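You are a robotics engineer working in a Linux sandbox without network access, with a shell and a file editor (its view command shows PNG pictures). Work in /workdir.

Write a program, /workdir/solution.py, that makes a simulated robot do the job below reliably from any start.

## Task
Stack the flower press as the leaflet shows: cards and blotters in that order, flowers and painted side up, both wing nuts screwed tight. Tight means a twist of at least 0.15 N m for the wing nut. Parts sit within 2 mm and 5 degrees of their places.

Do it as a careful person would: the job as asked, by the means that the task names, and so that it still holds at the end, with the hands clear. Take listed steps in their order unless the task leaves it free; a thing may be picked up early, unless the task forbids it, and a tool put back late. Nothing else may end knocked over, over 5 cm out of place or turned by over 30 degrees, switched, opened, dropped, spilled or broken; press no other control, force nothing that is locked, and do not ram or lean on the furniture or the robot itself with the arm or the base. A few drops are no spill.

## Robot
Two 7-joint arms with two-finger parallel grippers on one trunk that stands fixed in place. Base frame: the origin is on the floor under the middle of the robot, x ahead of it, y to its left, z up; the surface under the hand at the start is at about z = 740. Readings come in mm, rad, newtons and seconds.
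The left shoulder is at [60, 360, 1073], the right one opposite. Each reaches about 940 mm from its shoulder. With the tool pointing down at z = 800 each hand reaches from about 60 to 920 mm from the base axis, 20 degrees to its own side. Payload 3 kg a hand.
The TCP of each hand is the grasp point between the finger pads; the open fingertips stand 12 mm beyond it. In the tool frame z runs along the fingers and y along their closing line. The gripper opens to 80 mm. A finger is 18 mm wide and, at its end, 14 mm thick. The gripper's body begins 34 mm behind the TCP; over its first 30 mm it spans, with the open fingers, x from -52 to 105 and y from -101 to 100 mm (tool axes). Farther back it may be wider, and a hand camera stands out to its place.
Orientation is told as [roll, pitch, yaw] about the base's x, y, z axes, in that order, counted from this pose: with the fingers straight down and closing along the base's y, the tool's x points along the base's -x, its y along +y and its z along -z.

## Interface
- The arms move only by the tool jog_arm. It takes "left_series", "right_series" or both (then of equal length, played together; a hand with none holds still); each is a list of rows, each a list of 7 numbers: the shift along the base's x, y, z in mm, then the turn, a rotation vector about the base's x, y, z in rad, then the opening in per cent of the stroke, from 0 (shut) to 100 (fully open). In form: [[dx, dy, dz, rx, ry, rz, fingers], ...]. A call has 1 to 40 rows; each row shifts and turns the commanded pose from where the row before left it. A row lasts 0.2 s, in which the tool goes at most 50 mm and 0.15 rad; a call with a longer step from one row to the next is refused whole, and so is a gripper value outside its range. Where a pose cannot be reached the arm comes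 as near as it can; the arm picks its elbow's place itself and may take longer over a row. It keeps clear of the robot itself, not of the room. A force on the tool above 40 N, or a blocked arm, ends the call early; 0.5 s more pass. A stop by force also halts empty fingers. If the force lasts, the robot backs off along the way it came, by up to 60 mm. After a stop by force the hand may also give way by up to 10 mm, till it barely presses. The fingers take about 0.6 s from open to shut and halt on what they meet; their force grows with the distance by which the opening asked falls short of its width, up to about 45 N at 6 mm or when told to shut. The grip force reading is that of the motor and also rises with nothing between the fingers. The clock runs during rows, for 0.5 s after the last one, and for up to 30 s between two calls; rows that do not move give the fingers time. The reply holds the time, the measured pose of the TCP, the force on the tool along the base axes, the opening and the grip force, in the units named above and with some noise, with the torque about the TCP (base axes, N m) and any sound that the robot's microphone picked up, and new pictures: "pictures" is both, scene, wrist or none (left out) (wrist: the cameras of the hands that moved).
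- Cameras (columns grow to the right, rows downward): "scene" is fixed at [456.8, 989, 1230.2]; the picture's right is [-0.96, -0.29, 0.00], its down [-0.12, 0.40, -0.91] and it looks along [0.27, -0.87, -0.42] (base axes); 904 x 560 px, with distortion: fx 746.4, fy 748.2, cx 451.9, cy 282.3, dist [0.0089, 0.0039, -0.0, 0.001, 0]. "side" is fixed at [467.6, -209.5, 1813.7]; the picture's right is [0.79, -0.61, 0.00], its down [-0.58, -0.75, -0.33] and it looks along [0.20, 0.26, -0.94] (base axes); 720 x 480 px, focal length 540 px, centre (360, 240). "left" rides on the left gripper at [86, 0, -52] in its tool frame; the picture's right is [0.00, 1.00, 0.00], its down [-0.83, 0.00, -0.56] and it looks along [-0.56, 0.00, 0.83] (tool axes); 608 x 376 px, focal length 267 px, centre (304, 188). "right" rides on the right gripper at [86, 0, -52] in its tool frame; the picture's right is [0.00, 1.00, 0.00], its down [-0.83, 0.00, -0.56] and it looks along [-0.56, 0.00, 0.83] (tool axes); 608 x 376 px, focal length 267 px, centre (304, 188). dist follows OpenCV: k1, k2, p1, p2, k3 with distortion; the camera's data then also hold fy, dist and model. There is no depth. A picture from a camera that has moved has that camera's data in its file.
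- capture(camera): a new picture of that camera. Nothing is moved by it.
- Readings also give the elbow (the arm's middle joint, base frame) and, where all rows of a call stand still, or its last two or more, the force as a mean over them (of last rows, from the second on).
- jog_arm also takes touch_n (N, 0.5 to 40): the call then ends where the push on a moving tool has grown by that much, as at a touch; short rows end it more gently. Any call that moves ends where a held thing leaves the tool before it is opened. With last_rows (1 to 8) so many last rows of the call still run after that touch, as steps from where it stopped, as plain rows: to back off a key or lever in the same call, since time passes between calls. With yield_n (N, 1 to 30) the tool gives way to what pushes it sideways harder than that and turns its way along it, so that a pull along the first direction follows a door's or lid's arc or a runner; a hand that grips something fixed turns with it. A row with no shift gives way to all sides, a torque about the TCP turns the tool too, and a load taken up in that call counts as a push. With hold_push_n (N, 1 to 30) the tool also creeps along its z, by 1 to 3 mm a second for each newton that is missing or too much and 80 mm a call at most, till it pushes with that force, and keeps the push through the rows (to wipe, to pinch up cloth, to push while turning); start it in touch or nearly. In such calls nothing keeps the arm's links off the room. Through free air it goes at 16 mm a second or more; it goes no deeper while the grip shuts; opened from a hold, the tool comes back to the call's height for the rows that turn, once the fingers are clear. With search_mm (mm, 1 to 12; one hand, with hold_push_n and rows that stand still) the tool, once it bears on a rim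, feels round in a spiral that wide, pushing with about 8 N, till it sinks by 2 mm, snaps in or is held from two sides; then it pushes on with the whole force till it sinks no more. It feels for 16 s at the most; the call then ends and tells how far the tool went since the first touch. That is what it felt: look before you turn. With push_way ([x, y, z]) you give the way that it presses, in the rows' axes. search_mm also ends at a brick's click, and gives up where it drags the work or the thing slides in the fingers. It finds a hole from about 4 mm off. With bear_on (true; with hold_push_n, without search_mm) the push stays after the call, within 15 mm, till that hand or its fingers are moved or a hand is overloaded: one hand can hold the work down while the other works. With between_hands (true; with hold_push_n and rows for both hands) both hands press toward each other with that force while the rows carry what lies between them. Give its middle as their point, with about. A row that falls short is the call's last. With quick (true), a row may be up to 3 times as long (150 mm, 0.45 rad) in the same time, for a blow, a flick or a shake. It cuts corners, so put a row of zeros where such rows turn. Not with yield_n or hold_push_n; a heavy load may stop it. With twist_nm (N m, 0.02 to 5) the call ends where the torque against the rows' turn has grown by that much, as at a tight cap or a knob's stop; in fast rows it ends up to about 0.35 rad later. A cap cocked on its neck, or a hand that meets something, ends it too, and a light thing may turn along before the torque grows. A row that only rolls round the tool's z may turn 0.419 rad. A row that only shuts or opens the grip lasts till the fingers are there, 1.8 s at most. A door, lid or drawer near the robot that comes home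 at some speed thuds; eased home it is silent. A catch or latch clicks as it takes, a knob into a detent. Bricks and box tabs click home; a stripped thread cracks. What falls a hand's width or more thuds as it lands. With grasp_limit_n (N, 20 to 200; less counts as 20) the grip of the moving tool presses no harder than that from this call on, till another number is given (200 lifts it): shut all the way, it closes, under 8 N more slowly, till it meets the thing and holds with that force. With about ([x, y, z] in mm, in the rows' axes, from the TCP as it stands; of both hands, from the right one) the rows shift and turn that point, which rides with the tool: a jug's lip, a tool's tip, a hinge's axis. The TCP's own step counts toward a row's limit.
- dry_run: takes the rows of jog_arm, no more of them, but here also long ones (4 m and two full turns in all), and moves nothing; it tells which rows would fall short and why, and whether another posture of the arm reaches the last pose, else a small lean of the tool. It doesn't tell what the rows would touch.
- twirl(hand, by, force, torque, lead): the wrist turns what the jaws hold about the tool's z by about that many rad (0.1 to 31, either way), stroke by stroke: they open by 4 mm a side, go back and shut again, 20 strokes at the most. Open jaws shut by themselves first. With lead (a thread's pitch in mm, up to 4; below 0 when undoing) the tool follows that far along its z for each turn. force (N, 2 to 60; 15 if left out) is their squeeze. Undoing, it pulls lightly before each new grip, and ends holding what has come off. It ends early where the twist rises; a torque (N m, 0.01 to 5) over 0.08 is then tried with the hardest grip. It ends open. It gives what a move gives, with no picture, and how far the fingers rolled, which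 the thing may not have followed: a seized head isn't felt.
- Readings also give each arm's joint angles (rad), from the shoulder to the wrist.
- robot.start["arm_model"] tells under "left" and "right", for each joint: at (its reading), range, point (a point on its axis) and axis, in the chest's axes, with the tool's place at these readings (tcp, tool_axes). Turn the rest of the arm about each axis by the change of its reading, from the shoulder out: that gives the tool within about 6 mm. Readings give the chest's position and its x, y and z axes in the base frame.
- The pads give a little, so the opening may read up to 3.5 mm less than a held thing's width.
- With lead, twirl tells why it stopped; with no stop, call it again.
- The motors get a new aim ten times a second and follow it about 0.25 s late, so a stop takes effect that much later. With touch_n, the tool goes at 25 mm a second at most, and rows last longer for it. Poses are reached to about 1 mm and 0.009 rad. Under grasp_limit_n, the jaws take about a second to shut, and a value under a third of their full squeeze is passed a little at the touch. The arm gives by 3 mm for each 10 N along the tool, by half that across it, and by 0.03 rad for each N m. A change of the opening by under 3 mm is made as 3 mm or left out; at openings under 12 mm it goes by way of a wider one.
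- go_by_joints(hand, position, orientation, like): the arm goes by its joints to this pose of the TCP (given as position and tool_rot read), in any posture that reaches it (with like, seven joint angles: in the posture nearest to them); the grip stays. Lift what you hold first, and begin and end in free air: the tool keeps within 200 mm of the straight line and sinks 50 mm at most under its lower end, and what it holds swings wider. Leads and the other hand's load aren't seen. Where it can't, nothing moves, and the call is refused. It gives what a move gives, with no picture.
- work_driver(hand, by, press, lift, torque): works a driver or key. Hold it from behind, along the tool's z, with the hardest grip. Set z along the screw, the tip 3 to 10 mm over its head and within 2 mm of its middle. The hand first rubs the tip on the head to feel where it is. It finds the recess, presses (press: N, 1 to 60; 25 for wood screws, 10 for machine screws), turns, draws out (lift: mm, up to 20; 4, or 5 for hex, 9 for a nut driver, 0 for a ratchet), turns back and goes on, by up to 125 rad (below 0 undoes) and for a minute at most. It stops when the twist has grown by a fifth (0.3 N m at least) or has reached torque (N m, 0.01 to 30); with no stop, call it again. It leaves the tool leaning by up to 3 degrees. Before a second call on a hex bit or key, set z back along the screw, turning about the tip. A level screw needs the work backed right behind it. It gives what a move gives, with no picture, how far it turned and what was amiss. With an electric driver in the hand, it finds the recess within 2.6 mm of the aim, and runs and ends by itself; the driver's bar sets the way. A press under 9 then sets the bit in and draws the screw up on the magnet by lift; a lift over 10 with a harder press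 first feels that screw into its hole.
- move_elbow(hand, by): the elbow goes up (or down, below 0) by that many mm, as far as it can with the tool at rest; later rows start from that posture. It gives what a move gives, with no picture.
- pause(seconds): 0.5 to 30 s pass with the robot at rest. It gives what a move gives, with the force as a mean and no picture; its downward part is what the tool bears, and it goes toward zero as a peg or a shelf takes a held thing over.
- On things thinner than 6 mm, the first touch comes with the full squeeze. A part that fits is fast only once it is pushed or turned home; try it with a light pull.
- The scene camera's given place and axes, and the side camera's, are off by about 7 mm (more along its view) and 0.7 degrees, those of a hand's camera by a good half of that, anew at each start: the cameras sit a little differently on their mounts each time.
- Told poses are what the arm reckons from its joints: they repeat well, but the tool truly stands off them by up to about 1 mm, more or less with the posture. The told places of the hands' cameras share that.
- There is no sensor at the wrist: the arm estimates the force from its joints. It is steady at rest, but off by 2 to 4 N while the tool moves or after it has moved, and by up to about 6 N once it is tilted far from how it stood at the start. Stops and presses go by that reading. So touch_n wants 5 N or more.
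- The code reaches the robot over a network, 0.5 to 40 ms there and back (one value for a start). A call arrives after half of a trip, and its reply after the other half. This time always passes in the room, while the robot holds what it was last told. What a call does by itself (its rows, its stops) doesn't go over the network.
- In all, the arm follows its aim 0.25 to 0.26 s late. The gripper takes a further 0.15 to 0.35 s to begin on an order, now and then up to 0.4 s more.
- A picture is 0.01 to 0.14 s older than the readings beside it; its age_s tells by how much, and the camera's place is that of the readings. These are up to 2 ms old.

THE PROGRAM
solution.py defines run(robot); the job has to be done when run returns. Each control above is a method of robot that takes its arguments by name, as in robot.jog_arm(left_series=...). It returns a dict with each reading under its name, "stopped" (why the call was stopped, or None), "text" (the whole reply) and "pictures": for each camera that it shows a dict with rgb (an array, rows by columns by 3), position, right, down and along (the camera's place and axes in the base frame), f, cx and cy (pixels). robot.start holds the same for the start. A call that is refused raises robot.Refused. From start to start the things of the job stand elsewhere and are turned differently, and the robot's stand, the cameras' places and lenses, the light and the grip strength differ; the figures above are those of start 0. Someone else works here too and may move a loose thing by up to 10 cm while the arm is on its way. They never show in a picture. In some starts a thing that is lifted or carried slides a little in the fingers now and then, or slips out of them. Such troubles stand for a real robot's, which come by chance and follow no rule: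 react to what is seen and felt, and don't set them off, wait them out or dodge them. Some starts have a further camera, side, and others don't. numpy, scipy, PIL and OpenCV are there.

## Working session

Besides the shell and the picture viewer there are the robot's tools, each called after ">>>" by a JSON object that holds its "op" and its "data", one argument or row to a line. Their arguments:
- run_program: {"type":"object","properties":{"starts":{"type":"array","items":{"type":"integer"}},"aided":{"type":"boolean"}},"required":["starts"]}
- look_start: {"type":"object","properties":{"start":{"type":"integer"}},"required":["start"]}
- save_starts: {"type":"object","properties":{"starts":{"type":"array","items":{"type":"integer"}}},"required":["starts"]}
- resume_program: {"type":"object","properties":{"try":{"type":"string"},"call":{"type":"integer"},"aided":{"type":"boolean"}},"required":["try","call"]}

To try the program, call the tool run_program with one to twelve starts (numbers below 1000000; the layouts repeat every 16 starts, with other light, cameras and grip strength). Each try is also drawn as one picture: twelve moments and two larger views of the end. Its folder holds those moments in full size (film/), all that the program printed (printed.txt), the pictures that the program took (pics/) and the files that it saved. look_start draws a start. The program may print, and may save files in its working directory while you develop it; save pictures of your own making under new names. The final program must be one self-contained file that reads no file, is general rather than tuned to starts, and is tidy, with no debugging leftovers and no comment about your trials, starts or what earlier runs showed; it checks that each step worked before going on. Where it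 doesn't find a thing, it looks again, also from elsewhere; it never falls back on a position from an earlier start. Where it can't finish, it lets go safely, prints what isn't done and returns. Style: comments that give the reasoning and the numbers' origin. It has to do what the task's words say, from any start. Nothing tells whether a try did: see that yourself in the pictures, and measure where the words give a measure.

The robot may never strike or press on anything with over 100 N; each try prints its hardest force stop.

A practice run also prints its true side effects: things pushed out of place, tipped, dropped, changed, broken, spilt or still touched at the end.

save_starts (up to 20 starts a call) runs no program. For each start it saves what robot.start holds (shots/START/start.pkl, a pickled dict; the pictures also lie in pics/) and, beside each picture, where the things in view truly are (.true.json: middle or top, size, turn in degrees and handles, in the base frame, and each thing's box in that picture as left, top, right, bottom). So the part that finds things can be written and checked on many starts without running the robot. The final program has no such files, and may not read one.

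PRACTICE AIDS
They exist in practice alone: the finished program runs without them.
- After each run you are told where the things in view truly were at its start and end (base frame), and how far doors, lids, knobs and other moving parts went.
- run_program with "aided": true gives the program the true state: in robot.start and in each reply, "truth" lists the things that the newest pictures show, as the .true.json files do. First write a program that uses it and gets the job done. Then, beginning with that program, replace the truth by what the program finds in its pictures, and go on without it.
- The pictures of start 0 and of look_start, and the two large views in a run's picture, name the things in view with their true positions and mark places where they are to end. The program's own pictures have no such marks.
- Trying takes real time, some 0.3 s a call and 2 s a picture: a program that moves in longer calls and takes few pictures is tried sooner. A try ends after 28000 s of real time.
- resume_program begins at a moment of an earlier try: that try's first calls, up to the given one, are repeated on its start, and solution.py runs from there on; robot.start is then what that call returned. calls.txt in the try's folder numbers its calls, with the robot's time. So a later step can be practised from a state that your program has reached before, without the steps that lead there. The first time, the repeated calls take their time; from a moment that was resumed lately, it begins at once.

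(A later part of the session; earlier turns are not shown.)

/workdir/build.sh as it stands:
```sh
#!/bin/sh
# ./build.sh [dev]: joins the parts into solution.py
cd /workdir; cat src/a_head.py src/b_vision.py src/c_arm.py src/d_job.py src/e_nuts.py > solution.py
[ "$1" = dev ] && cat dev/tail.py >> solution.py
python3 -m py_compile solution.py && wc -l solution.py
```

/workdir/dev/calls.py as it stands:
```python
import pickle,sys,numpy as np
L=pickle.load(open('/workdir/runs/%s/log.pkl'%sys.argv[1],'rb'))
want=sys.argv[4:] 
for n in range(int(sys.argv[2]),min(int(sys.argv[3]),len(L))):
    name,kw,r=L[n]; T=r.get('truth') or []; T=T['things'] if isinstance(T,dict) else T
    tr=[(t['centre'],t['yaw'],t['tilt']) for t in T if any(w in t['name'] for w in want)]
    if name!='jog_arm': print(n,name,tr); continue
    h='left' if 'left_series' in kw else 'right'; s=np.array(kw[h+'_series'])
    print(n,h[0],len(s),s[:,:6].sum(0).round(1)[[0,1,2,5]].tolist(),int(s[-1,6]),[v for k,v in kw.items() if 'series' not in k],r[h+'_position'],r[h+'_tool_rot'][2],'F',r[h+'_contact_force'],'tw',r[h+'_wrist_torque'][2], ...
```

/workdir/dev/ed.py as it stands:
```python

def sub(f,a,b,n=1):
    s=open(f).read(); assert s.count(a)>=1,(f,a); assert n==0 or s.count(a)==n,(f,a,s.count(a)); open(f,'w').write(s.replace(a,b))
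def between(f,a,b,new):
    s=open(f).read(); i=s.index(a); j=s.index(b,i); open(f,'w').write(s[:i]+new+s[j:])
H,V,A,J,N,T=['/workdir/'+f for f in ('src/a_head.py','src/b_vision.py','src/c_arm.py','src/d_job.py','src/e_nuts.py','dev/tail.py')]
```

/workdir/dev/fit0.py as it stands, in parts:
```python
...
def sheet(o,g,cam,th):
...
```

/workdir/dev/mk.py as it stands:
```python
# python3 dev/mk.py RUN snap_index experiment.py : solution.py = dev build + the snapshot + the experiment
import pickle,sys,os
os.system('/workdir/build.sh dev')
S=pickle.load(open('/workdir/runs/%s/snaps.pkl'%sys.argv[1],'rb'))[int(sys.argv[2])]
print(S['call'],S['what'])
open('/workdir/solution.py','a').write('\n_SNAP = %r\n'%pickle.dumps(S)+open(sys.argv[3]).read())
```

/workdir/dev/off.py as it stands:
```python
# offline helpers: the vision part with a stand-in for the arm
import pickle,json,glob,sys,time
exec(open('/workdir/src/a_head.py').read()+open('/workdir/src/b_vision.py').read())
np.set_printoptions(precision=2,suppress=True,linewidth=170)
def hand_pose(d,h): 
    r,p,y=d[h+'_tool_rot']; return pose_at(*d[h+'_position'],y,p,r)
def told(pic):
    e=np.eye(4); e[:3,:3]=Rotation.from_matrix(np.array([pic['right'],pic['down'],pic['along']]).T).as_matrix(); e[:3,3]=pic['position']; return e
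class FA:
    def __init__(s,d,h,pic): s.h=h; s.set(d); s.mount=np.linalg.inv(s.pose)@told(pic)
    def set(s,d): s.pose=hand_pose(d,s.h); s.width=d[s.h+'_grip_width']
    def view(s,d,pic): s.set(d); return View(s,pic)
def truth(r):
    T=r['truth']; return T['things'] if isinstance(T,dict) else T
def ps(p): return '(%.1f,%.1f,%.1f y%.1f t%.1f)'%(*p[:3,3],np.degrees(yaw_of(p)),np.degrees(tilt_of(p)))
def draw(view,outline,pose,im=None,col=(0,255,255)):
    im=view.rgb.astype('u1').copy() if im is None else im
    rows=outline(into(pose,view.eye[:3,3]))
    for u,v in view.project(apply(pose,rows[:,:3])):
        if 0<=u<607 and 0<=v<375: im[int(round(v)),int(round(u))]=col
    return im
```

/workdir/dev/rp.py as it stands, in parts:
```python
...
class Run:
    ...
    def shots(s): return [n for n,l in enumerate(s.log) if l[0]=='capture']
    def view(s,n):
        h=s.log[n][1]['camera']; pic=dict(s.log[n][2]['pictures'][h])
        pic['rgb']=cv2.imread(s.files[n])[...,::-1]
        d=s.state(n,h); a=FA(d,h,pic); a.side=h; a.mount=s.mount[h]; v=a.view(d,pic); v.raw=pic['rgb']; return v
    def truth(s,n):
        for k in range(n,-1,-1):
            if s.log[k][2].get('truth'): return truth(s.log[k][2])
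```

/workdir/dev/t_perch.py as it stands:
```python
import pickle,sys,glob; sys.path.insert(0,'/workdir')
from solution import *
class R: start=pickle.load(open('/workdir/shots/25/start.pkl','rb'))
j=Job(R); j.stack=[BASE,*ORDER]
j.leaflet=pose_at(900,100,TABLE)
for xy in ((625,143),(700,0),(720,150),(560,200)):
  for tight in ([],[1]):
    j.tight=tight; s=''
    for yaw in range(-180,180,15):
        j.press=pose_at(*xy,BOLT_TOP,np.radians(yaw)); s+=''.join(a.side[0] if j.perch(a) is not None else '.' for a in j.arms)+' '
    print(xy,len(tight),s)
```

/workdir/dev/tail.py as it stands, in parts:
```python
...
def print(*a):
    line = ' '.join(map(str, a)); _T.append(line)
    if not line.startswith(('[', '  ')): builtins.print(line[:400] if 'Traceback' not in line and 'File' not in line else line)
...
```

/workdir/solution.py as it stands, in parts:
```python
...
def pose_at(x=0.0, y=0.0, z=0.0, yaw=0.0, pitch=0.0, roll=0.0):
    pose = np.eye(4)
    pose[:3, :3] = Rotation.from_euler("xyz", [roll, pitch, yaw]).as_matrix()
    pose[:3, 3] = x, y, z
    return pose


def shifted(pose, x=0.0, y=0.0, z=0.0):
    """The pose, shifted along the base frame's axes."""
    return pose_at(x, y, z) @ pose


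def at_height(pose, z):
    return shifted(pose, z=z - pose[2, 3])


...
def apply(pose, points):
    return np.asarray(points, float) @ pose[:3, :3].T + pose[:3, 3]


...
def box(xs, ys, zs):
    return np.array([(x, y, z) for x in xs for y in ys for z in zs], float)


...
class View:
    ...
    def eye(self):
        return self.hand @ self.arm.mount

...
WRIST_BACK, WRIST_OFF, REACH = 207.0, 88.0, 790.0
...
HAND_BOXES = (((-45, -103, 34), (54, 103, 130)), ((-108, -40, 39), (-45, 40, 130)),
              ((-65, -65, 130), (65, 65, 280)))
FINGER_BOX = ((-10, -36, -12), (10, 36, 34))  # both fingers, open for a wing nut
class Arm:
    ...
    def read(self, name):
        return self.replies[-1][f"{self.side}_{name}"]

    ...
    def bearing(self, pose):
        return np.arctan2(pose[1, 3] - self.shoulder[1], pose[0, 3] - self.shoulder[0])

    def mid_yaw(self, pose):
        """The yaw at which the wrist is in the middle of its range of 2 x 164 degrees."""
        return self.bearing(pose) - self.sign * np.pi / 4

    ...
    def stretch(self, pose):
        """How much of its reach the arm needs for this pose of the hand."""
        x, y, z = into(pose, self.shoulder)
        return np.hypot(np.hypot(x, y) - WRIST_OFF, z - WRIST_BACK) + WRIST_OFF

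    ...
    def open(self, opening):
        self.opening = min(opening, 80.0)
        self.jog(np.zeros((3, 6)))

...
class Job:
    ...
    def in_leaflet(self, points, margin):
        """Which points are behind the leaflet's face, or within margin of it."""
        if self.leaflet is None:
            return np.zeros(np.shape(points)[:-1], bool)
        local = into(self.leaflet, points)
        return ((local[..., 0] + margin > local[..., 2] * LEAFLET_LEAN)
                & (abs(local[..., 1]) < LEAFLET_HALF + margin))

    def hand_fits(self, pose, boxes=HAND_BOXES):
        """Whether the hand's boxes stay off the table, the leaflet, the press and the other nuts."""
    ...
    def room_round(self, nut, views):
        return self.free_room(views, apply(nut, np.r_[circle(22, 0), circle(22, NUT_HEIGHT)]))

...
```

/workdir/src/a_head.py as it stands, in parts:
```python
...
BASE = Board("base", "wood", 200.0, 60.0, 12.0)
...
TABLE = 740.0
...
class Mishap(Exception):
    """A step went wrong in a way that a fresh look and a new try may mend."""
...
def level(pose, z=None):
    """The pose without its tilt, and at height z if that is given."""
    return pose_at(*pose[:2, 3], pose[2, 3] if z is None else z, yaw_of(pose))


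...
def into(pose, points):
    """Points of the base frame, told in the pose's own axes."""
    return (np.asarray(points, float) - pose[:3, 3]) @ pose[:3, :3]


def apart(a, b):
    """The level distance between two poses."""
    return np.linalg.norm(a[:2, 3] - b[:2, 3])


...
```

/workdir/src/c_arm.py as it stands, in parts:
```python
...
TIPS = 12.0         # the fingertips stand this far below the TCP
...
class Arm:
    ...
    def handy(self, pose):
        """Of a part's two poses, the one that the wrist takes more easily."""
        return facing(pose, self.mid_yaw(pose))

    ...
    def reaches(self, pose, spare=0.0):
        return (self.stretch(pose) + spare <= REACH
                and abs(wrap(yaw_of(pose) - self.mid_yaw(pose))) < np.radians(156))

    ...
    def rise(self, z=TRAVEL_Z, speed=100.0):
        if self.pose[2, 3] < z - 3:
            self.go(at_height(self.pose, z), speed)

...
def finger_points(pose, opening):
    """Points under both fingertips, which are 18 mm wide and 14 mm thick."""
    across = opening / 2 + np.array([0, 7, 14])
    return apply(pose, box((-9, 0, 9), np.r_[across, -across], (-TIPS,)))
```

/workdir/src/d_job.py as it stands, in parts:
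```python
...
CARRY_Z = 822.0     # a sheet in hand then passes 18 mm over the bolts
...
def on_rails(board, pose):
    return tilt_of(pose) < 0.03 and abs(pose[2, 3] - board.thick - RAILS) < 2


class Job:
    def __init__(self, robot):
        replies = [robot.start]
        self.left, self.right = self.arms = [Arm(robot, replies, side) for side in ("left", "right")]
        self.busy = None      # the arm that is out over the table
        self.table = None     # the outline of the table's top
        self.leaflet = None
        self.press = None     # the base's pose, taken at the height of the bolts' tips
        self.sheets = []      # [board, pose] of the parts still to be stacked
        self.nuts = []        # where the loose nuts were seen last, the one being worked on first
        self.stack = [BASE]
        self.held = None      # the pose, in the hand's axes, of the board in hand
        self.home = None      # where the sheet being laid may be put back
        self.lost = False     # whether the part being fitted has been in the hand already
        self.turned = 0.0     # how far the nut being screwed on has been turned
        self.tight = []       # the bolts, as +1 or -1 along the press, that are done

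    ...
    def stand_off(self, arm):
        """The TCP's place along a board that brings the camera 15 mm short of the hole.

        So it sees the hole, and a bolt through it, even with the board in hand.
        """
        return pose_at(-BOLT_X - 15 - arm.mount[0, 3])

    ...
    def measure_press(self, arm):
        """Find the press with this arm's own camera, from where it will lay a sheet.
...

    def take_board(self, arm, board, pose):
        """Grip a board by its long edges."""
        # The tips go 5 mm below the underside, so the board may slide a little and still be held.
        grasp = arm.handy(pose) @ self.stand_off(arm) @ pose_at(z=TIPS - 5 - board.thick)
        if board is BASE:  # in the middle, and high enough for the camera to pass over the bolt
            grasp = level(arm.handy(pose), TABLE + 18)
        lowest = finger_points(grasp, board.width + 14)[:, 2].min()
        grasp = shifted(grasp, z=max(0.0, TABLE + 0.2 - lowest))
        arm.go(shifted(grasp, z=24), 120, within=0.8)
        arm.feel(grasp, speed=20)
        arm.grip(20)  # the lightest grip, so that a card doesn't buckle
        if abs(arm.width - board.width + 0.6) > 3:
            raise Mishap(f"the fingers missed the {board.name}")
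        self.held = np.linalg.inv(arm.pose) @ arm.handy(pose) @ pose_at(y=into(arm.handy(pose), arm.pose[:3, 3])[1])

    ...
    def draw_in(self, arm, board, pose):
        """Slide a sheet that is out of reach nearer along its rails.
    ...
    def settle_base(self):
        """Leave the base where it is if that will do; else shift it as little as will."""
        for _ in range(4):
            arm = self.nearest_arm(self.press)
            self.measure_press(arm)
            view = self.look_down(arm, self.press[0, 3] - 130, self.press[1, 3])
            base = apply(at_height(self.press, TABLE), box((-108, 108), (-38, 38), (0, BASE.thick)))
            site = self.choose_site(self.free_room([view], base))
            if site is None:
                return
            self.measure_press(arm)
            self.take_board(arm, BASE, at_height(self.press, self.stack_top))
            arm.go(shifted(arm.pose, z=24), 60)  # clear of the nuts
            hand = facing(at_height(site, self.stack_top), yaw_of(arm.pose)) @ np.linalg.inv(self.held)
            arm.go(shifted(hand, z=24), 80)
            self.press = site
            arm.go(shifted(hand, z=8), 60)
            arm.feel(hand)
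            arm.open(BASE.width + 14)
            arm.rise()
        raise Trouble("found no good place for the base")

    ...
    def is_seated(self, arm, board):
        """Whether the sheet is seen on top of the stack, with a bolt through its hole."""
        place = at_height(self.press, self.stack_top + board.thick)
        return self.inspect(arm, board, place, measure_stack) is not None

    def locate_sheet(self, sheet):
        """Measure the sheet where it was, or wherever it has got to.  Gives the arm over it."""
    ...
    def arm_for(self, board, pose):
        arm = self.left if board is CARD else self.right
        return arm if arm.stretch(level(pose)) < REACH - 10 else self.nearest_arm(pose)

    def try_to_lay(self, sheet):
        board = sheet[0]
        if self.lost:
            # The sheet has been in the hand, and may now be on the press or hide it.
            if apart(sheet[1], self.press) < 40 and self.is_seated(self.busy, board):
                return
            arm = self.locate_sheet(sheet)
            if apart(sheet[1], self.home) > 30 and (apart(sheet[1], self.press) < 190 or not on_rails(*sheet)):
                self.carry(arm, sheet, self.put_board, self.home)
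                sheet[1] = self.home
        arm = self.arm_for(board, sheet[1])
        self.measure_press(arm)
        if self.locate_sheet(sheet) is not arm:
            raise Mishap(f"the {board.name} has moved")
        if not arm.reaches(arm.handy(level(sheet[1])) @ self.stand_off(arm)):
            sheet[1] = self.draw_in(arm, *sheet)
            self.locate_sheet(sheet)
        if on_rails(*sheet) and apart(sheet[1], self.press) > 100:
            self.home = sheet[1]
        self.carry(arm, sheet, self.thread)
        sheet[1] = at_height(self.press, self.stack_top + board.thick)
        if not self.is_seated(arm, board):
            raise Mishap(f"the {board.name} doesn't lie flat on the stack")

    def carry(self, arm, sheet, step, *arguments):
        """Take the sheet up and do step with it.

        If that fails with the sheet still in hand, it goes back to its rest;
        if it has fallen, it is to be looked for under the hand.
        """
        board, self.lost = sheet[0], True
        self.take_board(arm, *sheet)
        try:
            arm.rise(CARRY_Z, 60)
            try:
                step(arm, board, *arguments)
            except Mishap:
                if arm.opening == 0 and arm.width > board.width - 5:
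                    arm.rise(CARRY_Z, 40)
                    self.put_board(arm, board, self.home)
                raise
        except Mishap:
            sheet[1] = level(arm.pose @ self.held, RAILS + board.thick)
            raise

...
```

```bash
cd /workdir && cat > dev/t_ik.py <<'EOF'
import pickle,sys,glob; sys.path.insert(0,'/workdir')
from solution import *
np.set_printoptions(precision=2,suppress=True,linewidth=170)
class R: start=pickle.load(open('/workdir/shots/25/start.pkl','rb'))
j=Job(R); arm=j.left; M=R.start['arm_model']['left']; lim=np.array(M['range'])
def fk(q):
    T=np.eye(4); P=[]
    for k in range(7):
        p=np.array(M['point'][k]); a=np.array(M['axis'][k]); X=np.eye(4); X[:3,:3]=Rotation.from_rotvec(a/np.linalg.norm(a)*(q[k]-M['at'][k])).as_matrix(); X[:3,3]=p-X[:3,:3]@p
        P.append(apply(T,p)+(0,0,1073)); T=T@X
    return np.array(P),shifted(T@pose_at(*M['tcp']),z=1073)
def ik(q,t):
    def f(x):
        e=np.linalg.inv(t)@fk(x)[1]; return np.r_[e[:3,3],200*Rotation.from_matrix(e[:3,:3]).as_rotvec(),(x-q)*3,x[2]*0.3]
    r=least_squares(f,np.clip(q,lim[:,0]+1e-3,lim[:,1]-1e-3),bounds=lim.T); return r.x,np.linalg.norm(r.fun[:6])
for xy in ((625,143),(720,0)):
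  for phi in range(-200,120,20):
    p=pose_at(*xy,804); yaw=arm.bearing(p)+np.radians(phi); q=np.array(M['at'])
    for s in np.linspace(0,1,5): q,e=ik(q,pose_at(*xy,880,arm.mid_yaw(p)*(1-s)+yaw*s))
    for s in np.linspace(0,1,8): q,e=ik(q,pose_at(*xy,880-76*s,yaw,np.radians(75)*s))
    t=pose_at(*xy,804,yaw,np.radians(75)); P=fk(q)[0]
    print(xy,phi,'err %.1f'%e,'stretch %.0f'%arm.stretch(t),'j6z %.0f'%P[5,2],'elbow z %.0f'%P[3,2],q)
EOF
python3 dev/t_ik.py
```

```text
(625, 143) -200 err 44.0 stretch 526 j6z 788 elbow z 1057 [-0.79  1.44  0.82  2.08 -1.06 -0.58 -3.65]
(625, 143) -180 err 3.4 stretch 535 j6z 889 elbow z 1081 [ 1.71  1.42 -1.07  2.23 -2.86  0.86  1.14]
(625, 143) -160 err 0.0 stretch 526 j6z 938 elbow z 1279 [ 0.08  0.64  0.37  2.27 -2.7   1.15 -0.32]
(625, 143) -140 err 0.0 stretch 538 j6z 939 elbow z 1274 [ 0.49  0.65  0.08  2.16 -2.15  1.15 -0.32]
(625, 143) -120 err 0.0 stretch 580 j6z 935 elbow z 1253 [ 0.66  0.73 -0.02  1.99 -1.68  1.22 -0.43]
(625, 143) -100 err 0.0 stretch 641 j6z 931 elbow z 1221 [ 0.73  0.85 -0.06  1.77 -1.29  1.38 -0.54]
(625, 143) -80 err 0.0 stretch 709 j6z 927 elbow z 1174 [ 0.73  1.   -0.07  1.46 -0.98  1.62 -0.61]
(625, 143) -60 err 0.1 stretch 775 j6z 925 elbow z 1103 [ 0.69  1.23 -0.09  1.03 -0.75  1.93 -0.65]
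(625, 143) -40 err 15.9 stretch 830 j6z 929 elbow z 1007 [ 0.74  1.56 -0.57  0.47 -0.17  2.22 -0.75]
(625, 143) -20 err 44.2 stretch 867 j6z 961 elbow z 1022 [ 0.61  1.5  -0.43  0.47 -0.02  2.31 -0.47]
(625, 143) 0 err 55.3 stretch 881 j6z 979 elbow z 1030 [ 0.37  1.45  0.    0.47 -0.    2.35  0.  ]
(625, 143) 20 err 44.2 stretch 867 j6z 961 elbow z 1022 [0.12 1.5  0.44 0.47 0.01 2.31 0.47]
(625, 143) 40 err 15.8 stretch 830 j6z 928 elbow z 1007 [-0.02  1.57  0.62  0.47  0.13  2.22  0.76]
(625, 143) 60 err 0.1 stretch 775 j6z 922 elbow z 1101 [-0.06  1.24  0.26  1.04  0.61  1.87  0.71]
(625, 143) 80 err 0.0 stretch 709 j6z 924 elbow z 1170 [-0.15  1.02  0.28  1.48  0.84  1.53  0.67]
(625, 143) 100 err 0.0 stretch 641 j6z 929 elbow z 1215 [-0.21  0.87  0.31  1.78  1.14  1.25  0.58]
(720, 0) -200 err 7.5 stretch 662 j6z 785 elbow z 1041 [-0.28  1.5   0.83  1.6  -0.78 -0.58 -3.65]
(720, 0) -180 err 11.8 stretch 677 j6z 865 elbow z 997 [ 1.58  1.73 -1.24  1.65 -2.86  0.6   1.32]
(720, 0) -160 err 0.0 stretch 662 j6z 936 elbow z 1212 [ 0.44  0.88  0.13  1.69 -2.6   0.83 -0.39]
(720, 0) -140 err 0.0 stretch 673 j6z 932 elbow z 1194 [ 0.8   0.94 -0.2   1.59 -1.96  0.85 -0.5 ]
(720, 0) -120 err 0.0 stretch 713 j6z 921 elbow z 1160 [ 0.87  1.05 -0.23  1.41 -1.47  1.05 -0.73]
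(720, 0) -100 err 0.0 stretch 774 j6z 910 elbow z 1091 [ 0.87  1.26 -0.21  1.02 -1.13  1.38 -0.91]
(720, 0) -80 err 24.3 stretch 844 j6z 899 elbow z 994 [ 1.    1.69 -1.05  0.47 -0.09  1.62 -1.18]
(720, 0) -60 err 69.9 stretch 912 j6z 924 elbow z 1005 [ 0.98  1.65 -1.    0.47 -0.01  1.76 -1.07]
(720, 0) -40 err 111.6 stretch 970 j6z 958 elbow z 1021 [ 0.91  1.56 -0.82  0.47 -0.01  1.88 -0.87]
(720, 0) -20 err 144.1 stretch 1011 j6z 1000 elbow z 1040 [ 0.77  1.45 -0.5   0.47 -0.01  1.98 -0.53]
(720, 0) 0 err 157.5 stretch 1026 j6z 1024 elbow z 1051 [ 0.5   1.38  0.    0.47 -0.    2.02 -0.  ]
(720, 0) 20 err 144.1 stretch 1011 j6z 1000 elbow z 1040 [0.23 1.45 0.51 0.47 0.   1.98 0.52]
(720, 0) 40 err 111.5 stretch 970 j6z 958 elbow z 1021 [0.09 1.56 0.82 0.47 0.01 1.88 0.87]
(720, 0) 60 err 69.9 stretch 912 j6z 924 elbow z 1005 [0.02 1.65 1.01 0.47 0.01 1.76 1.07]
(720, 0) 80 err 24.3 stretch 844 j6z 898 elbow z 994 [-0.01  1.7   1.06  0.47  0.08  1.62  1.18]
(720, 0) 100 err 0.0 stretch 774 j6z 908 elbow z 1087 [0.03 1.29 0.4  1.03 0.95 1.3  0.94]
```

```bash
cd /workdir && cat > /tmp/e.py <<'EOF'
exec(open('/workdir/dev/ed.py').read())
between(N,"        for swing in np.radians([0, 12","    def room_round(",'''        spots = apply(at_height(self.press, self.stack_top), box((0, 36, -36), (0, 13, -13), (0,)))
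        for turn in np.radians([-110, -98, -122, -86, -134, -74, -146, 110, 98, 122, 86, 74]):
            for spot in spots:
                hand = pose_at(*spot, arm.bearing(self.press) + arm.sign * turn)
                hand = hand @ pose_at(6, z=17.5, pitch=np.radians(75))
                if (arm.stretch(hand) < REACH - 15 and self.hand_fits(hand, HAND_BOXES + (FINGER_BOX,))
                        and not self.in_leaflet(apply(hand, (0, 0, WRIST_BACK)), 100)):
                    return hand
        return None

''')
EOF
python3 /tmp/e.py; ./build.sh; python3 dev/t_perch.py;  python3 dev/mk.py 027_start25 10 dev/x4.py; echo "_SEED='a'; _N=12" >> solution.py
```

```text
1636 solution.py
(625, 143) 0 lr lr lr .r .r .r lr lr lr l. l. lr lr lr lr .r .r .r lr lr lr l. l. lr 
(625, 143) 1 lr lr lr .. .r .r lr lr lr l. l. l. lr lr .r .r .r .r lr lr l. l. l. lr 
(700, 0) 0 lr lr .r .r .r lr lr lr l. l. l. lr lr lr .r .r .r lr lr lr l. l. l. lr 
(700, 0) 1 lr lr .r .r .r .r lr lr l. l. l. lr lr lr .r .r .r lr lr l. l. l. l. lr 
(720, 150) 0 lr lr lr .r .r .r lr lr l. l. l. l. lr lr lr .r .r .r lr lr l. l. l. l. 
(720, 150) 1 l. l. l. .. .. .r .r lr l. l. l. l. lr lr lr .r .r .r lr lr l. l. l. l. 
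(560, 200) 0 lr lr lr .r .r .r lr lr lr l. l. l. lr lr lr .r .r .r lr lr lr l. l. l. 
(560, 200) 1 lr lr lr .. .r .r .r lr lr l. l. l. l. lr lr .r .r .r lr lr lr l. l. l. 
1699 solution.py
510 screw a wing nut on
```

>>> {"op": "resume_program", "data": {
  "try": "027_start25",
  "call": 531,
  "aided": true
}}

```text
start 25: the program ran to its end; ended at 1843 s after 600 calls; force stops 0; side effects: none; picture: runs/034_start25/film.png
truly, at the start (base frame, mm): press base middle [644.0, 153.0, 768.0], turned 20.0 degrees; press card middle [529.0, 371.0, 756.0], turned -96.0 degrees; pansy blotter middle [699.0, -153.0, 755.0], turned -86.0 degrees; press card middle [615.0, 365.0, 756.0], turned -95.0 degrees; fern blotter middle [527.0, -160.0, 755.0], turned -86.0 degrees; press card middle [700.0, 358.0, 756.0], turned -94.0 degrees; daisy blotter middle [613.0, -156.0, 755.0], turned -88.0 degrees; press card middle [786.0, 352.0, 756.0], turned -93.0 degrees; top board middle [785.0, -149.0, 759.0], turned -87.0 degrees; wing nut middle [791.0, 120.0, 750.0], turned 180.0 degrees; wing nut middle [654.0, -18.0, 750.0], turned -128.0 degrees; drying rest middle [656.0, -155.0, 747.0], turned -87.0 degrees; drying rest middle [657.0, 362.0, 747.0], turned -94.0 degrees
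truly, at the end (base frame, mm): press base middle [625.0, 143.0, 768.0], turned 19.0 degrees; press card middle [626.0, 143.0, 754.0], turned 19.0 degrees; pansy blotter middle [626.0, 143.0, 757.0], turned -161.0 degrees; press card middle [626.0, 143.0, 761.0], turned 19.0 degrees; fern blotter middle [625.0, 143.0, 764.0], turned -161.0 degrees; press card middle [625.0, 143.0, 767.0], turned 19.0 degrees; daisy blotter middle [625.0, 144.0, 771.0], turned -161.0 degrees; press card middle [626.0, 143.0, 774.0], turned 19.0 degrees; top board middle [625.0, 144.0, 781.0], turned -161.0 degrees; wing nut middle [703.0, 170.0, 802.0], turned 74.0 degrees; wing nut middle [724.0, 47.0, 746.0], turned 57.0 degrees; drying rest middle [655.0, -154.0, 747.0], turned -87.0 degrees; leaflet middle [992.0, 96.0, 873.0], turned -97.0 degrees; drying rest middle [657.0, 362.0, 747.0], turned -94.0 degrees
FETCHED 21 [([614.0, 49.0, 746.0], -134.0, 109)]
RIGHTED 39 [([595.0, 117.0, 796.0], -9.0, 0)] [594. 113.]
THROWN 57 [([609.0, 82.0, 750.0], -100.0, 0)] [-35. -52.]
FETCHED 78 [([608.0, 52.0, 750.0], -68.0, 0)]
THROWN 98 [([712.0, 19.0, 746.0], 151.0, 109)] [  41. -146.]
RIGHTED 118 [([626.0, 141.0, 796.0], 18.0, 0)] [627. 137.]
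THROWN 137 [([607.0, 64.0, 746.0], -72.0, 115)] [-43. -69.]
FETCHED 156 [([625.0, -24.0, 746.0], -72.0, 109)]
RIGHTED 176 [([627.0, 143.0, 796.0], 27.0, 0)] [627. 137.]
THROWN 195 [([546.0, 52.0, 750.0], -151.0, 0)] [-104.  -60.]
FETCHED 216 [([500.0, 37.0, 750.0], -151.0, 0)]
THROWN 235 [([770.0, 87.0, 746.0], -122.0, 109)] [ 119. -101.]
FETCHED 253 [([680.0, 13.0, 746.0], -120.0, 109)]
RIGHTED 275 [([625.0, 143.0, 796.0], 28.0, 0)] [627. 137.]
THROWN 294 [([637.0, 73.0, 746.0], 162.0, 115)] [-12. -70.]
FETCHED 313 [([695.0, -18.0, 746.0], 161.0, 109)]
RIGHTED 336 [([595.0, 119.0, 796.0], 171.0, 0)] [594. 113.]
THROWN 354 [([587.0, 80.0, 750.0], 159.0, 0)] [-56. -47.]
FETCHED 373 [([586.0, 50.0, 750.0], 133.0, 0)]
THROWN 391 [([683.0, 74.0, 746.0], -143.0, 109)] [ 32. -85.]
RIGHTED 410 [([624.0, 144.0, 796.0], 25.0, 0)] [627. 137.]
THROWN 429 [([616.0, 60.0, 746.0], -37.0, 115)] [-36. -75.]
FETCHED 449 [([658.0, -32.0, 746.0], -49.0, 109)]
RIGHTED 469 [([594.0, 117.0, 796.0], -2.0, 0)] [594. 113.]
THROWN 487 [([658.0, 237.0, 746.0], -130.0, 109)] [63. 77.]
FETCHED 507 [([657.0, 357.0, 746.0], -176.0, 109)]
RIGHTED 525 [([595.0, 118.0, 796.0], -3.0, 0)] [594. 113.]
THROWN 543 [([656.0, 288.0, 746.0], 180.0, 109)] [ 78. 126.]
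FETCHED 563 [([597.0, 259.0, 746.0], 179.0, 109)]
RIGHTED 581 [([595.0, 118.0, 796.0], 179.0, 0)] [594. 113.]
THROWN 599 [([724.0, 47.0, 746.0], 57.0, 115)] [  62. -124.]
END t=1843 calls=601
```

```bash
cd /workdir && cat > /tmp/e.py <<'EOF'
exec(open('/workdir/dev/ed.py').read())
sub(N,"box((0, 36, -36), (0, 13, -13), (0,)))","box((0, 20, -20, 40, -40), (0, 14, -14), (0,)))")
sub(N,"for turn in np.radians([-110, -98, -122, -86, -134, -74, -146, 110, 98, 122, 86, 74]):","turns = sorted(np.r_[-156:-65:6, 66:127:6], key=lambda turn: abs(turn + 110))  # what the wrist allows\n        for turn in np.radians(turns):")
EOF
python3 /tmp/e.py; ./build.sh; python3 dev/t_perch.py; grep -n "DROP\|Trying\|Stopped" runs/027_start18/trace.txt | cut -c1-200 | head -14;  sed -n '/DROP 65/,/DROP/p' runs/027_start18/trace.txt | cut -c1-150 | head -20; python3 dev/calls.py 027_start18 66 84 | cut -c1-170
```

```text
1637 solution.py
(625, 143) 0 lr lr lr .r .r lr lr lr lr lr l. lr lr lr lr .r .r lr lr lr lr lr l. lr 
(625, 143) 1 lr lr lr .r .r lr lr lr lr lr l. l. lr lr lr .r .r lr lr lr lr l. l. lr 
(700, 0) 0 lr lr lr .r lr lr lr lr lr l. lr lr lr lr lr .r lr lr lr lr lr l. lr lr 
(700, 0) 1 lr lr lr .r .r lr lr lr lr l. l. lr lr lr .r .r lr lr lr lr l. l. lr lr 
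(720, 150) 0 lr lr lr lr .r lr lr lr lr l. l. l. lr lr lr lr .r lr lr lr lr l. l. l. 
(720, 150) 1 lr lr l. l. .r .r lr lr lr l. l. l. lr lr lr .r .r lr lr lr lr l. l. l. 
(560, 200) 0 lr lr lr lr .r lr lr lr lr lr l. lr lr lr lr lr .r lr lr lr lr lr l. lr 
(560, 200) 1 lr lr lr lr .r .r lr lr lr lr l. l. lr lr lr .r .r lr lr lr lr l. l. lr 
14:DROP 65 card f0.19 ([546.0, 323.0, 757.0], -69.0, 7, 'off press', [-83.0, 265.0])
15:Trying again to lay the card: it slipped out of the fingers.
17:Trying again to lay the card: the fingers missed the card.
19:Trying again to lay the card: the fingers missed the card.
21:Trying again to lay the card: the fingers missed the card.
23:Trying again to lay the card: the fingers missed the card.
25:Trying again to lay the card: the fingers missed the card.
27:Trying again to lay the card: the fingers missed the card.
28:Stopped: could not lay the card.  Not done: card, pansy blotter, card, fern blotter, card, daisy blotter, card, top board, wing nut, wing nut.
DROP 65 card f0.19 ([546.0, 323.0, 757.0], -69.0, 7, 'off press', [-83.0, 265.0])
Trying again to lay the card: it slipped out of the fingers.
[69 t108] measure_board card (545.1,323.4,758.1 y-69.5 t6.8)
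Trying again to lay the card: the fingers missed the card.
[76 t118] measure_board card (544.7,323.5,758.0 y-69.8 t6.8)
Trying again to lay the card: the fingers missed the card.
[83 t129] measure_board card (544.2,323.3,758.1 y-70.6 t6.6)
Trying again to lay the card: the fingers missed the card.
[90 t140] measure_board card (543.4,323.5,758.4 y-71.7 t5.5)
Trying again to lay the card: the fingers missed the card.
[98 t152] measure_board card (543.0,322.9,758.2 y-72.4 t5.7)
Trying again to lay the card: the fingers missed the card.
[105 t162] measure_board card (543.2,323.3,758.4 y-72.4 t5.6)
Trying again to lay the card: the fingers missed the card.
Stopped: could not lay the card.  Not done: card, pansy blotter, card, fern blotter, card, daisy blotter, card, top board, wing nut, wing nut.
END t=173 calls=112
66 l 3 [0.0, 0.0, 0.0, 0.0] 17 [] [538.8, 337.3, 821.5] -1.21 F [-1.7, -0.9, 0.3] tw 0.0 w 14.0  
67 l 2 [0.0, 0.0, 13.5, 0.0] 17 [] [539.2, 337.3, 834.8] -1.21 F [-0.5, -2.6, 0.0] tw 0.05 w 14.0  
68 l 2 [0.1, -1.3, 0.2, 0.0] 85 [] [539.3, 335.9, 835.1] -1.203 F [-1.6, -1.2, -0.7] tw 0.02 w 67.6  
69 capture []
70 l 4 [0.7, 1.4, -51.7, -0.0] 85 [] [540.1, 337.3, 783.5] -1.211 F [-0.9, -2.2, 0.3] tw -0.03 w 67.6  
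71 l 7 [-0.1, 0.0, -24.1, -0.0] 85 [6.0] [539.8, 337.6, 771.1] -1.215 F [-1.7, -1.0, -0.4] tw -0.13 w 67.8 stopped in row 5 ( 
72 l 3 [0.0, 0.0, 0.0, 0.0] 0 [20] [539.6, 337.6, 771.1] -1.215 F [-1.0, -1.7, -2.1] tw -0.09 w 0.0  
73 l 3 [0.0, 0.0, 0.0, 0.0] 17 [] [539.6, 337.6, 771.1] -1.215 F [-1.0, -1.6, -2.1] tw -0.09 w 14.0  
74 l 5 [0.0, 0.0, 63.9, 0.0] 17 [] [539.7, 338.0, 835.1] -1.215 F [-0.7, -2.5, -0.4] tw 0.07 w 14.0  
75 l 2 [0.3, -0.9, -0.1, 0.0] 85 [] [539.8, 336.5, 835.4] -1.215 F [-1.3, -1.4, -2.7] tw 0.07 w 67.5  
76 capture []
77 l 4 [-0.2, 1.0, -52.2, -0.0] 85 [] [539.9, 337.5, 782.9] -1.217 F [-2.1, -2.7, -0.1] tw 0.09 w 67.5  
78 l 6 [-0.3, -0.0, -23.7, -0.0] 85 [6.0] [539.7, 337.3, 771.0] -1.218 F [-0.9, -2.5, 1.1] tw 0.2 w 67.5 stopped in row 5 ( 
79 l 3 [0.0, 0.0, 0.0, 0.0] 0 [20] [539.6, 337.7, 771.2] -1.218 F [-1.8, -0.7, -2.3] tw 0.07 w 0.0  
80 l 3 [0.0, 0.0, 0.0, 0.0] 17 [] [539.6, 337.7, 771.2] -1.218 F [-1.8, -0.8, -2.2] tw 0.07 w 14.0  
81 l 5 [0.0, 0.0, 63.8, 0.0] 17 [] [539.8, 337.9, 834.5] -1.218 F [-1.4, -1.8, -1.3] tw -0.03 w 14.0  
82 l 2 [-0.1, -0.7, 0.5, -0.0] 85 [] [540.1, 337.1, 835.6] -1.218 F [-1.0, -1.0, -0.2] tw 0.07 w 68.5  
83 capture []
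```

```bash
cd /workdir/dev; cat > v1.py <<'EOF'
from rp import *
r=Run('027_start18'); a=r.view(69).raw
print([(t['centre'],t['yaw'],t['tilt']) for t in r.truth(69) if 'card' in t['name'] or 'rest' in t['name']])
r2=Run('027_start16'); ns=[n for n in r2.shots() if n>50 and r2.log[n][1]['camera']!='scene'][:3]; print(ns)
print([(t['name'],t['centre'],t['yaw'],t['tilt']) for t in r2.truth(50) if 'card' in t['name'] or 'base' in t['name']])
ims=[a]+[r2.view(n).raw for n in ns]
cv2.imwrite('/tmp/o.png',np.vstack([np.hstack(ims[:2]),np.hstack(ims[2:])])[...,::-1])
EOF
python3 v1.py; cut -c1-170 ../runs/027_start16/trace.txt | sed -n 5,40p
```

```text
[([546.0, 323.0, 757.0], -69.0, 7), ([602.0, 384.0, 756.0], -84.0, 0), ([687.0, 394.0, 756.0], -83.0, 0), ([773.0, 404.0, 756.0], -82.0, 0), ([645.0, 389.0, 747.0], -83.0, 0)]
[54, 56, 58]
[('press base', [632.0, 134.0, 768.0], -67.0, 0), ('press card', [623.0, 189.0, 777.0], -72.0, 62), ('press card', [679.0, 398.0, 756.0], -78.0, 0), ('press card', [763.0, 417.0, 756.0], -77.0, 0), ('press card', [847.0, 435.0, 756.0], -76.0, 0)]
[33 t65] measure_stack left base (631.7,133.9,752.0 y-67.6 t0.0)
[35 t66] measure_stack left base (631.6,134.1,752.0 y-67.6 t0.0)
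[37 t69] choose_site False
[37 t69] STEP lay the card
[39 t72] measure_stack left base (631.7,134.3,752.0 y-67.6 t0.0)
[41 t74] measure_board card (595.1,379.0,757.6 y-79.1 t0.2)
DROP 50 card f0.79 ([623.0, 189.0, 777.0], -72.0, 62, 'off press', [54.0, -13.0])
Trying again to lay the card: it slipped out of the fingers.
[54 t93] measure_board card None
[58 t100] measure_board card None
[60 t103] measure_board card (678.8,397.6,758.4 y-78.1 t0.4)
[62 t105] measure_board card (678.9,397.7,758.0 y-78.1 t0.3)
[64 t108] measure_stack left base None
[68 t113] measure_stack left base None
[72 t119] measure_stack left base None
[76 t125] measure_stack left base None
[80 t131] measure_stack left base (631.0,134.9,752.0 y-67.5 t0.0)
[82 t132] measure_stack left base (631.0,134.3,752.0 y-67.3 t0.0)
[84 t135] measure_board card (678.8,398.0,758.0 y-78.1 t0.3)
[90 t145] measure_held (7.4,-0.1,-3.1 y-0.0 t0.3) was (7.0,0.0,-3.2 y0.1 t0.2)
[101 t158] measure_stack left card None
Trying again to lay the card: the card doesn't lie flat on the stack.
[104 t161] measure_stack left card None
[106 t162] measure_board card (630.9,134.1,760.1 y-66.9 t0.1)
[117 t180] measure_stack left base None
[121 t186] measure_stack left base None
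[123 t188] measure_stack left base None
[127 t194] measure_stack left base None
[129 t196] measure_stack left base None
[133 t202] measure_stack left base None
[135 t204] measure_stack left base None
[139 t211] measure_stack left base None
[141 t213] measure_stack left base None
Trying again to lay the card: the press is not to be seen.
[144 t216] measure_board card (678.3,396.9,758.0 y-78.5 t0.0)
[146 t219] measure_stack left base None
```

View /tmp/o.png

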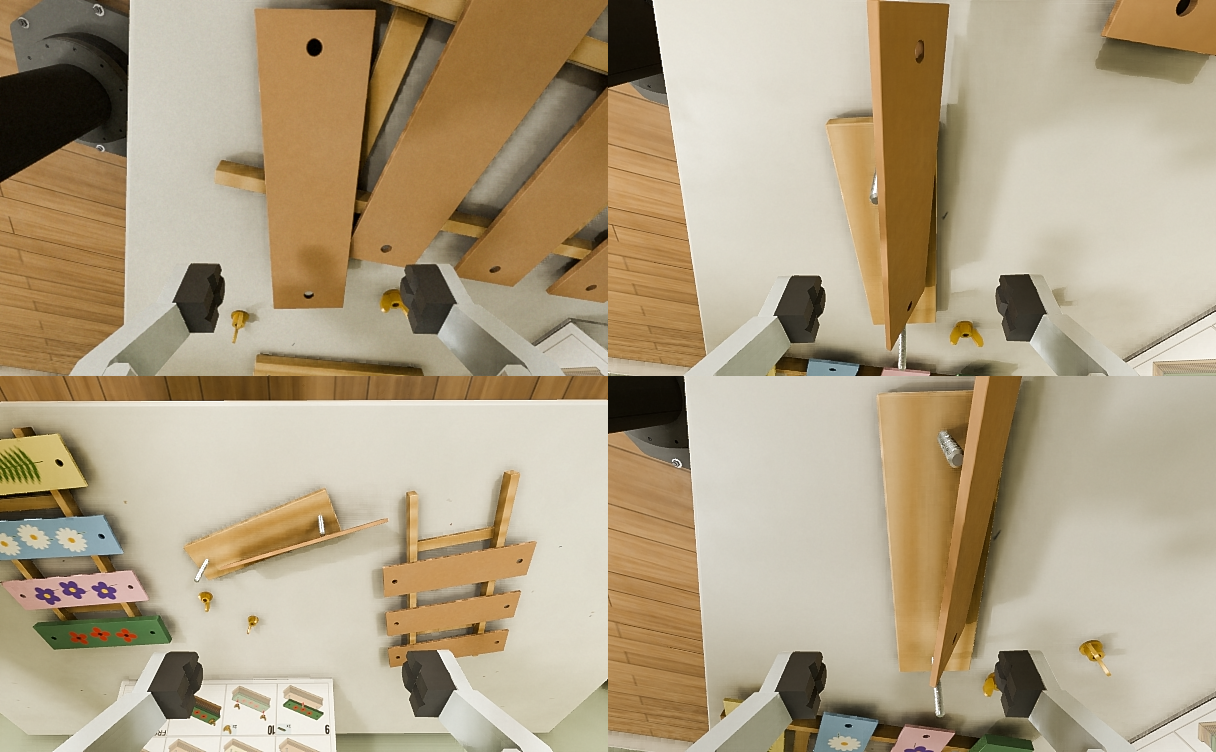

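```bash
cd /workdir && cat > /tmp/e.py <<'EOF'
exec(open('/workdir/dev/ed.py').read())
between(J,"    def take_board(","        lowest = finger_points(grasp",'''    def take_board(self, arm, board, pose, grip):
        """Grip a board by its long edges, at the place grip along it."""
        # The tips go 5 mm below the underside, so the board may slide a little and still be held.
        grasp = arm.handy(pose) @ grip @ pose_at(z=TIPS - 5 - board.thick)
        if board is BASE:  # high enough for the camera to pass over the bolt
            grasp = level(grasp, TABLE + 18)
''')
sub(J,"self.take_board(arm, BASE, at_height(self.press, self.stack_top))","self.take_board(arm, BASE, at_height(self.press, self.stack_top), pose_at())")
between(J,"    def try_to_lay(","        try:\n            arm.rise(CARRY_Z, 60)",'''    def free_grip(self, arm, sheet):
        """The place along a sheet where the fingers have most room beside it, mostly the usual one.

        Each try that missed the sheet moves on to the next place.
        """
        board, pose = sheet
        others = [other[1] for other in self.sheets if other is not sheet] + [self.press]

        def hindrance(grip):
            hand = arm.handy(pose) @ grip
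            tips = finger_points(hand, board.width + 14)
            depth = max(((97, 27) - abs(into(other, tips)[:, :2])).min(1).max() for other in others)
            return max(depth, 0) + 30 * (arm.stretch(hand) > REACH) + 30 * (not self.hand_fits(hand))

        grips = [self.stand_off(arm)] + [pose_at(along) for along in (40, -45, 80, -80)]
        return sorted(grips, key=hindrance)[self.misses % len(grips)]

    def try_to_lay(self, sheet):
        board = sheet[0]
        if self.lost:
            # The sheet has been in the hand, and may now be on the press or hide it.
            if apart(sheet[1], self.press) < 40 and self.is_seated(self.busy, board):
                return
            arm = self.locate_sheet(sheet)
            grip = self.free_grip(arm, sheet)
            astray = apart(sheet[1], self.home) > 30 and (apart(sheet[1], self.press) < 190 or not on_rails(*sheet))
            if astray or apart(grip, self.stand_off(arm)) > 0:
                self.carry(arm, sheet, grip, self.put_board, self.home)
                sheet[1] = self.home
        arm = self.arm_for(board, sheet[1])
        self.measure_press(arm)
        if self.locate_sheet(sheet) is not arm:
            raise Mishap(f"the {board.name} has moved")
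        if not arm.reaches(arm.handy(level(sheet[1])) @ self.stand_off(arm)):
            sheet[1] = self.draw_in(arm, *sheet)
            self.locate_sheet(sheet)
        if on_rails(*sheet) and apart(sheet[1], self.press) > 100 and not self.lost:
            self.home = sheet[1]
        self.carry(arm, sheet, self.stand_off(arm), self.thread)
        sheet[1] = at_height(self.press, self.stack_top + board.thick)
        if not self.is_seated(arm, board):
            raise Mishap(f"the {board.name} doesn't lie flat on the stack")

    def carry(self, arm, sheet, grip, step, *arguments):
        """Take the sheet up and do step with it.

        If that fails with the sheet still in hand, it goes back to its rest;
        if it has fallen, it is to be looked for under the hand.
        """
        board, self.lost = sheet[0], True
        self.misses += 1
        self.take_board(arm, *sheet, grip)
        self.misses = 0
''')
sub(J,"        self.turned = 0.0     #","        self.misses = 0       # how often in a row the fingers have missed it\n        self.turned = 0.0     #")
EOF
python3 /tmp/e.py; sed -n '/def try_to_lay/,/def thread/p' src/d_job.py
```

```text
    def try_to_lay(self, sheet):
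        board = sheet[0]
        if self.lost:
            # The sheet has been in the hand, and may now be on the press or hide it.
            if apart(sheet[1], self.press) < 40 and self.is_seated(self.busy, board):
                return
            arm = self.locate_sheet(sheet)
            grip = self.free_grip(arm, sheet)
            astray = apart(sheet[1], self.home) > 30 and (apart(sheet[1], self.press) < 190 or not on_rails(*sheet))
            if astray or apart(grip, self.stand_off(arm)) > 0:
                self.carry(arm, sheet, grip, self.put_board, self.home)
                sheet[1] = self.home
        arm = self.arm_for(board, sheet[1])
        self.measure_press(arm)
        if self.locate_sheet(sheet) is not arm:
            raise Mishap(f"the {board.name} has moved")
        if not arm.reaches(arm.handy(level(sheet[1])) @ self.stand_off(arm)):
            sheet[1] = self.draw_in(arm, *sheet)
            self.locate_sheet(sheet)
        if on_rails(*sheet) and apart(sheet[1], self.press) > 100 and not self.lost:
            self.home = sheet[1]
        self.carry(arm, sheet, self.stand_off(arm), self.thread)
        sheet[1] = at_height(self.press, self.stack_top + board.thick)
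        if not self.is_seated(arm, board):
            raise Mishap(f"the {board.name} doesn't lie flat on the stack")

    def carry(self, arm, sheet, grip, step, *arguments):
        """Take the sheet up and do step with it.

        If that fails with the sheet still in hand, it goes back to its rest;
        if it has fallen, it is to be looked for under the hand.
        """
        board, self.lost = sheet[0], True
        self.misses += 1
        self.take_board(arm, *sheet, grip)
        self.misses = 0
        try:
            arm.rise(CARRY_Z, 60)
            try:
                step(arm, board, *arguments)
            except Mishap:
                if arm.opening == 0 and arm.width > board.width - 5:
                    arm.rise(CARRY_Z, 40)
                    self.put_board(arm, board, self.home)
                raise
        except Mishap:
            sheet[1] = level(arm.pose @ self.held, RAILS + board.thick)
            raise

    def thread(self, arm, board):
```

```bash
cd /workdir && cat > /tmp/e.py <<'EOF'
exec(open('/workdir/dev/ed.py').read())
sub(J,'''            sheet[1] = self.draw_in(arm, *sheet)
            self.locate_sheet(sheet)
        if on_rails(*sheet) and apart(sheet[1], self.press) > 100 and not self.lost:
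            self.home = sheet[1]
''','''            self.home = sheet[1] = self.draw_in(arm, *sheet)
            self.locate_sheet(sheet)
''')
EOF
python3 /tmp/e.py; ./build.sh dev; echo "_SEED='a'" >> solution.py; cat dev/x3.py >> solution.py
```

```text
1720 solution.py
```

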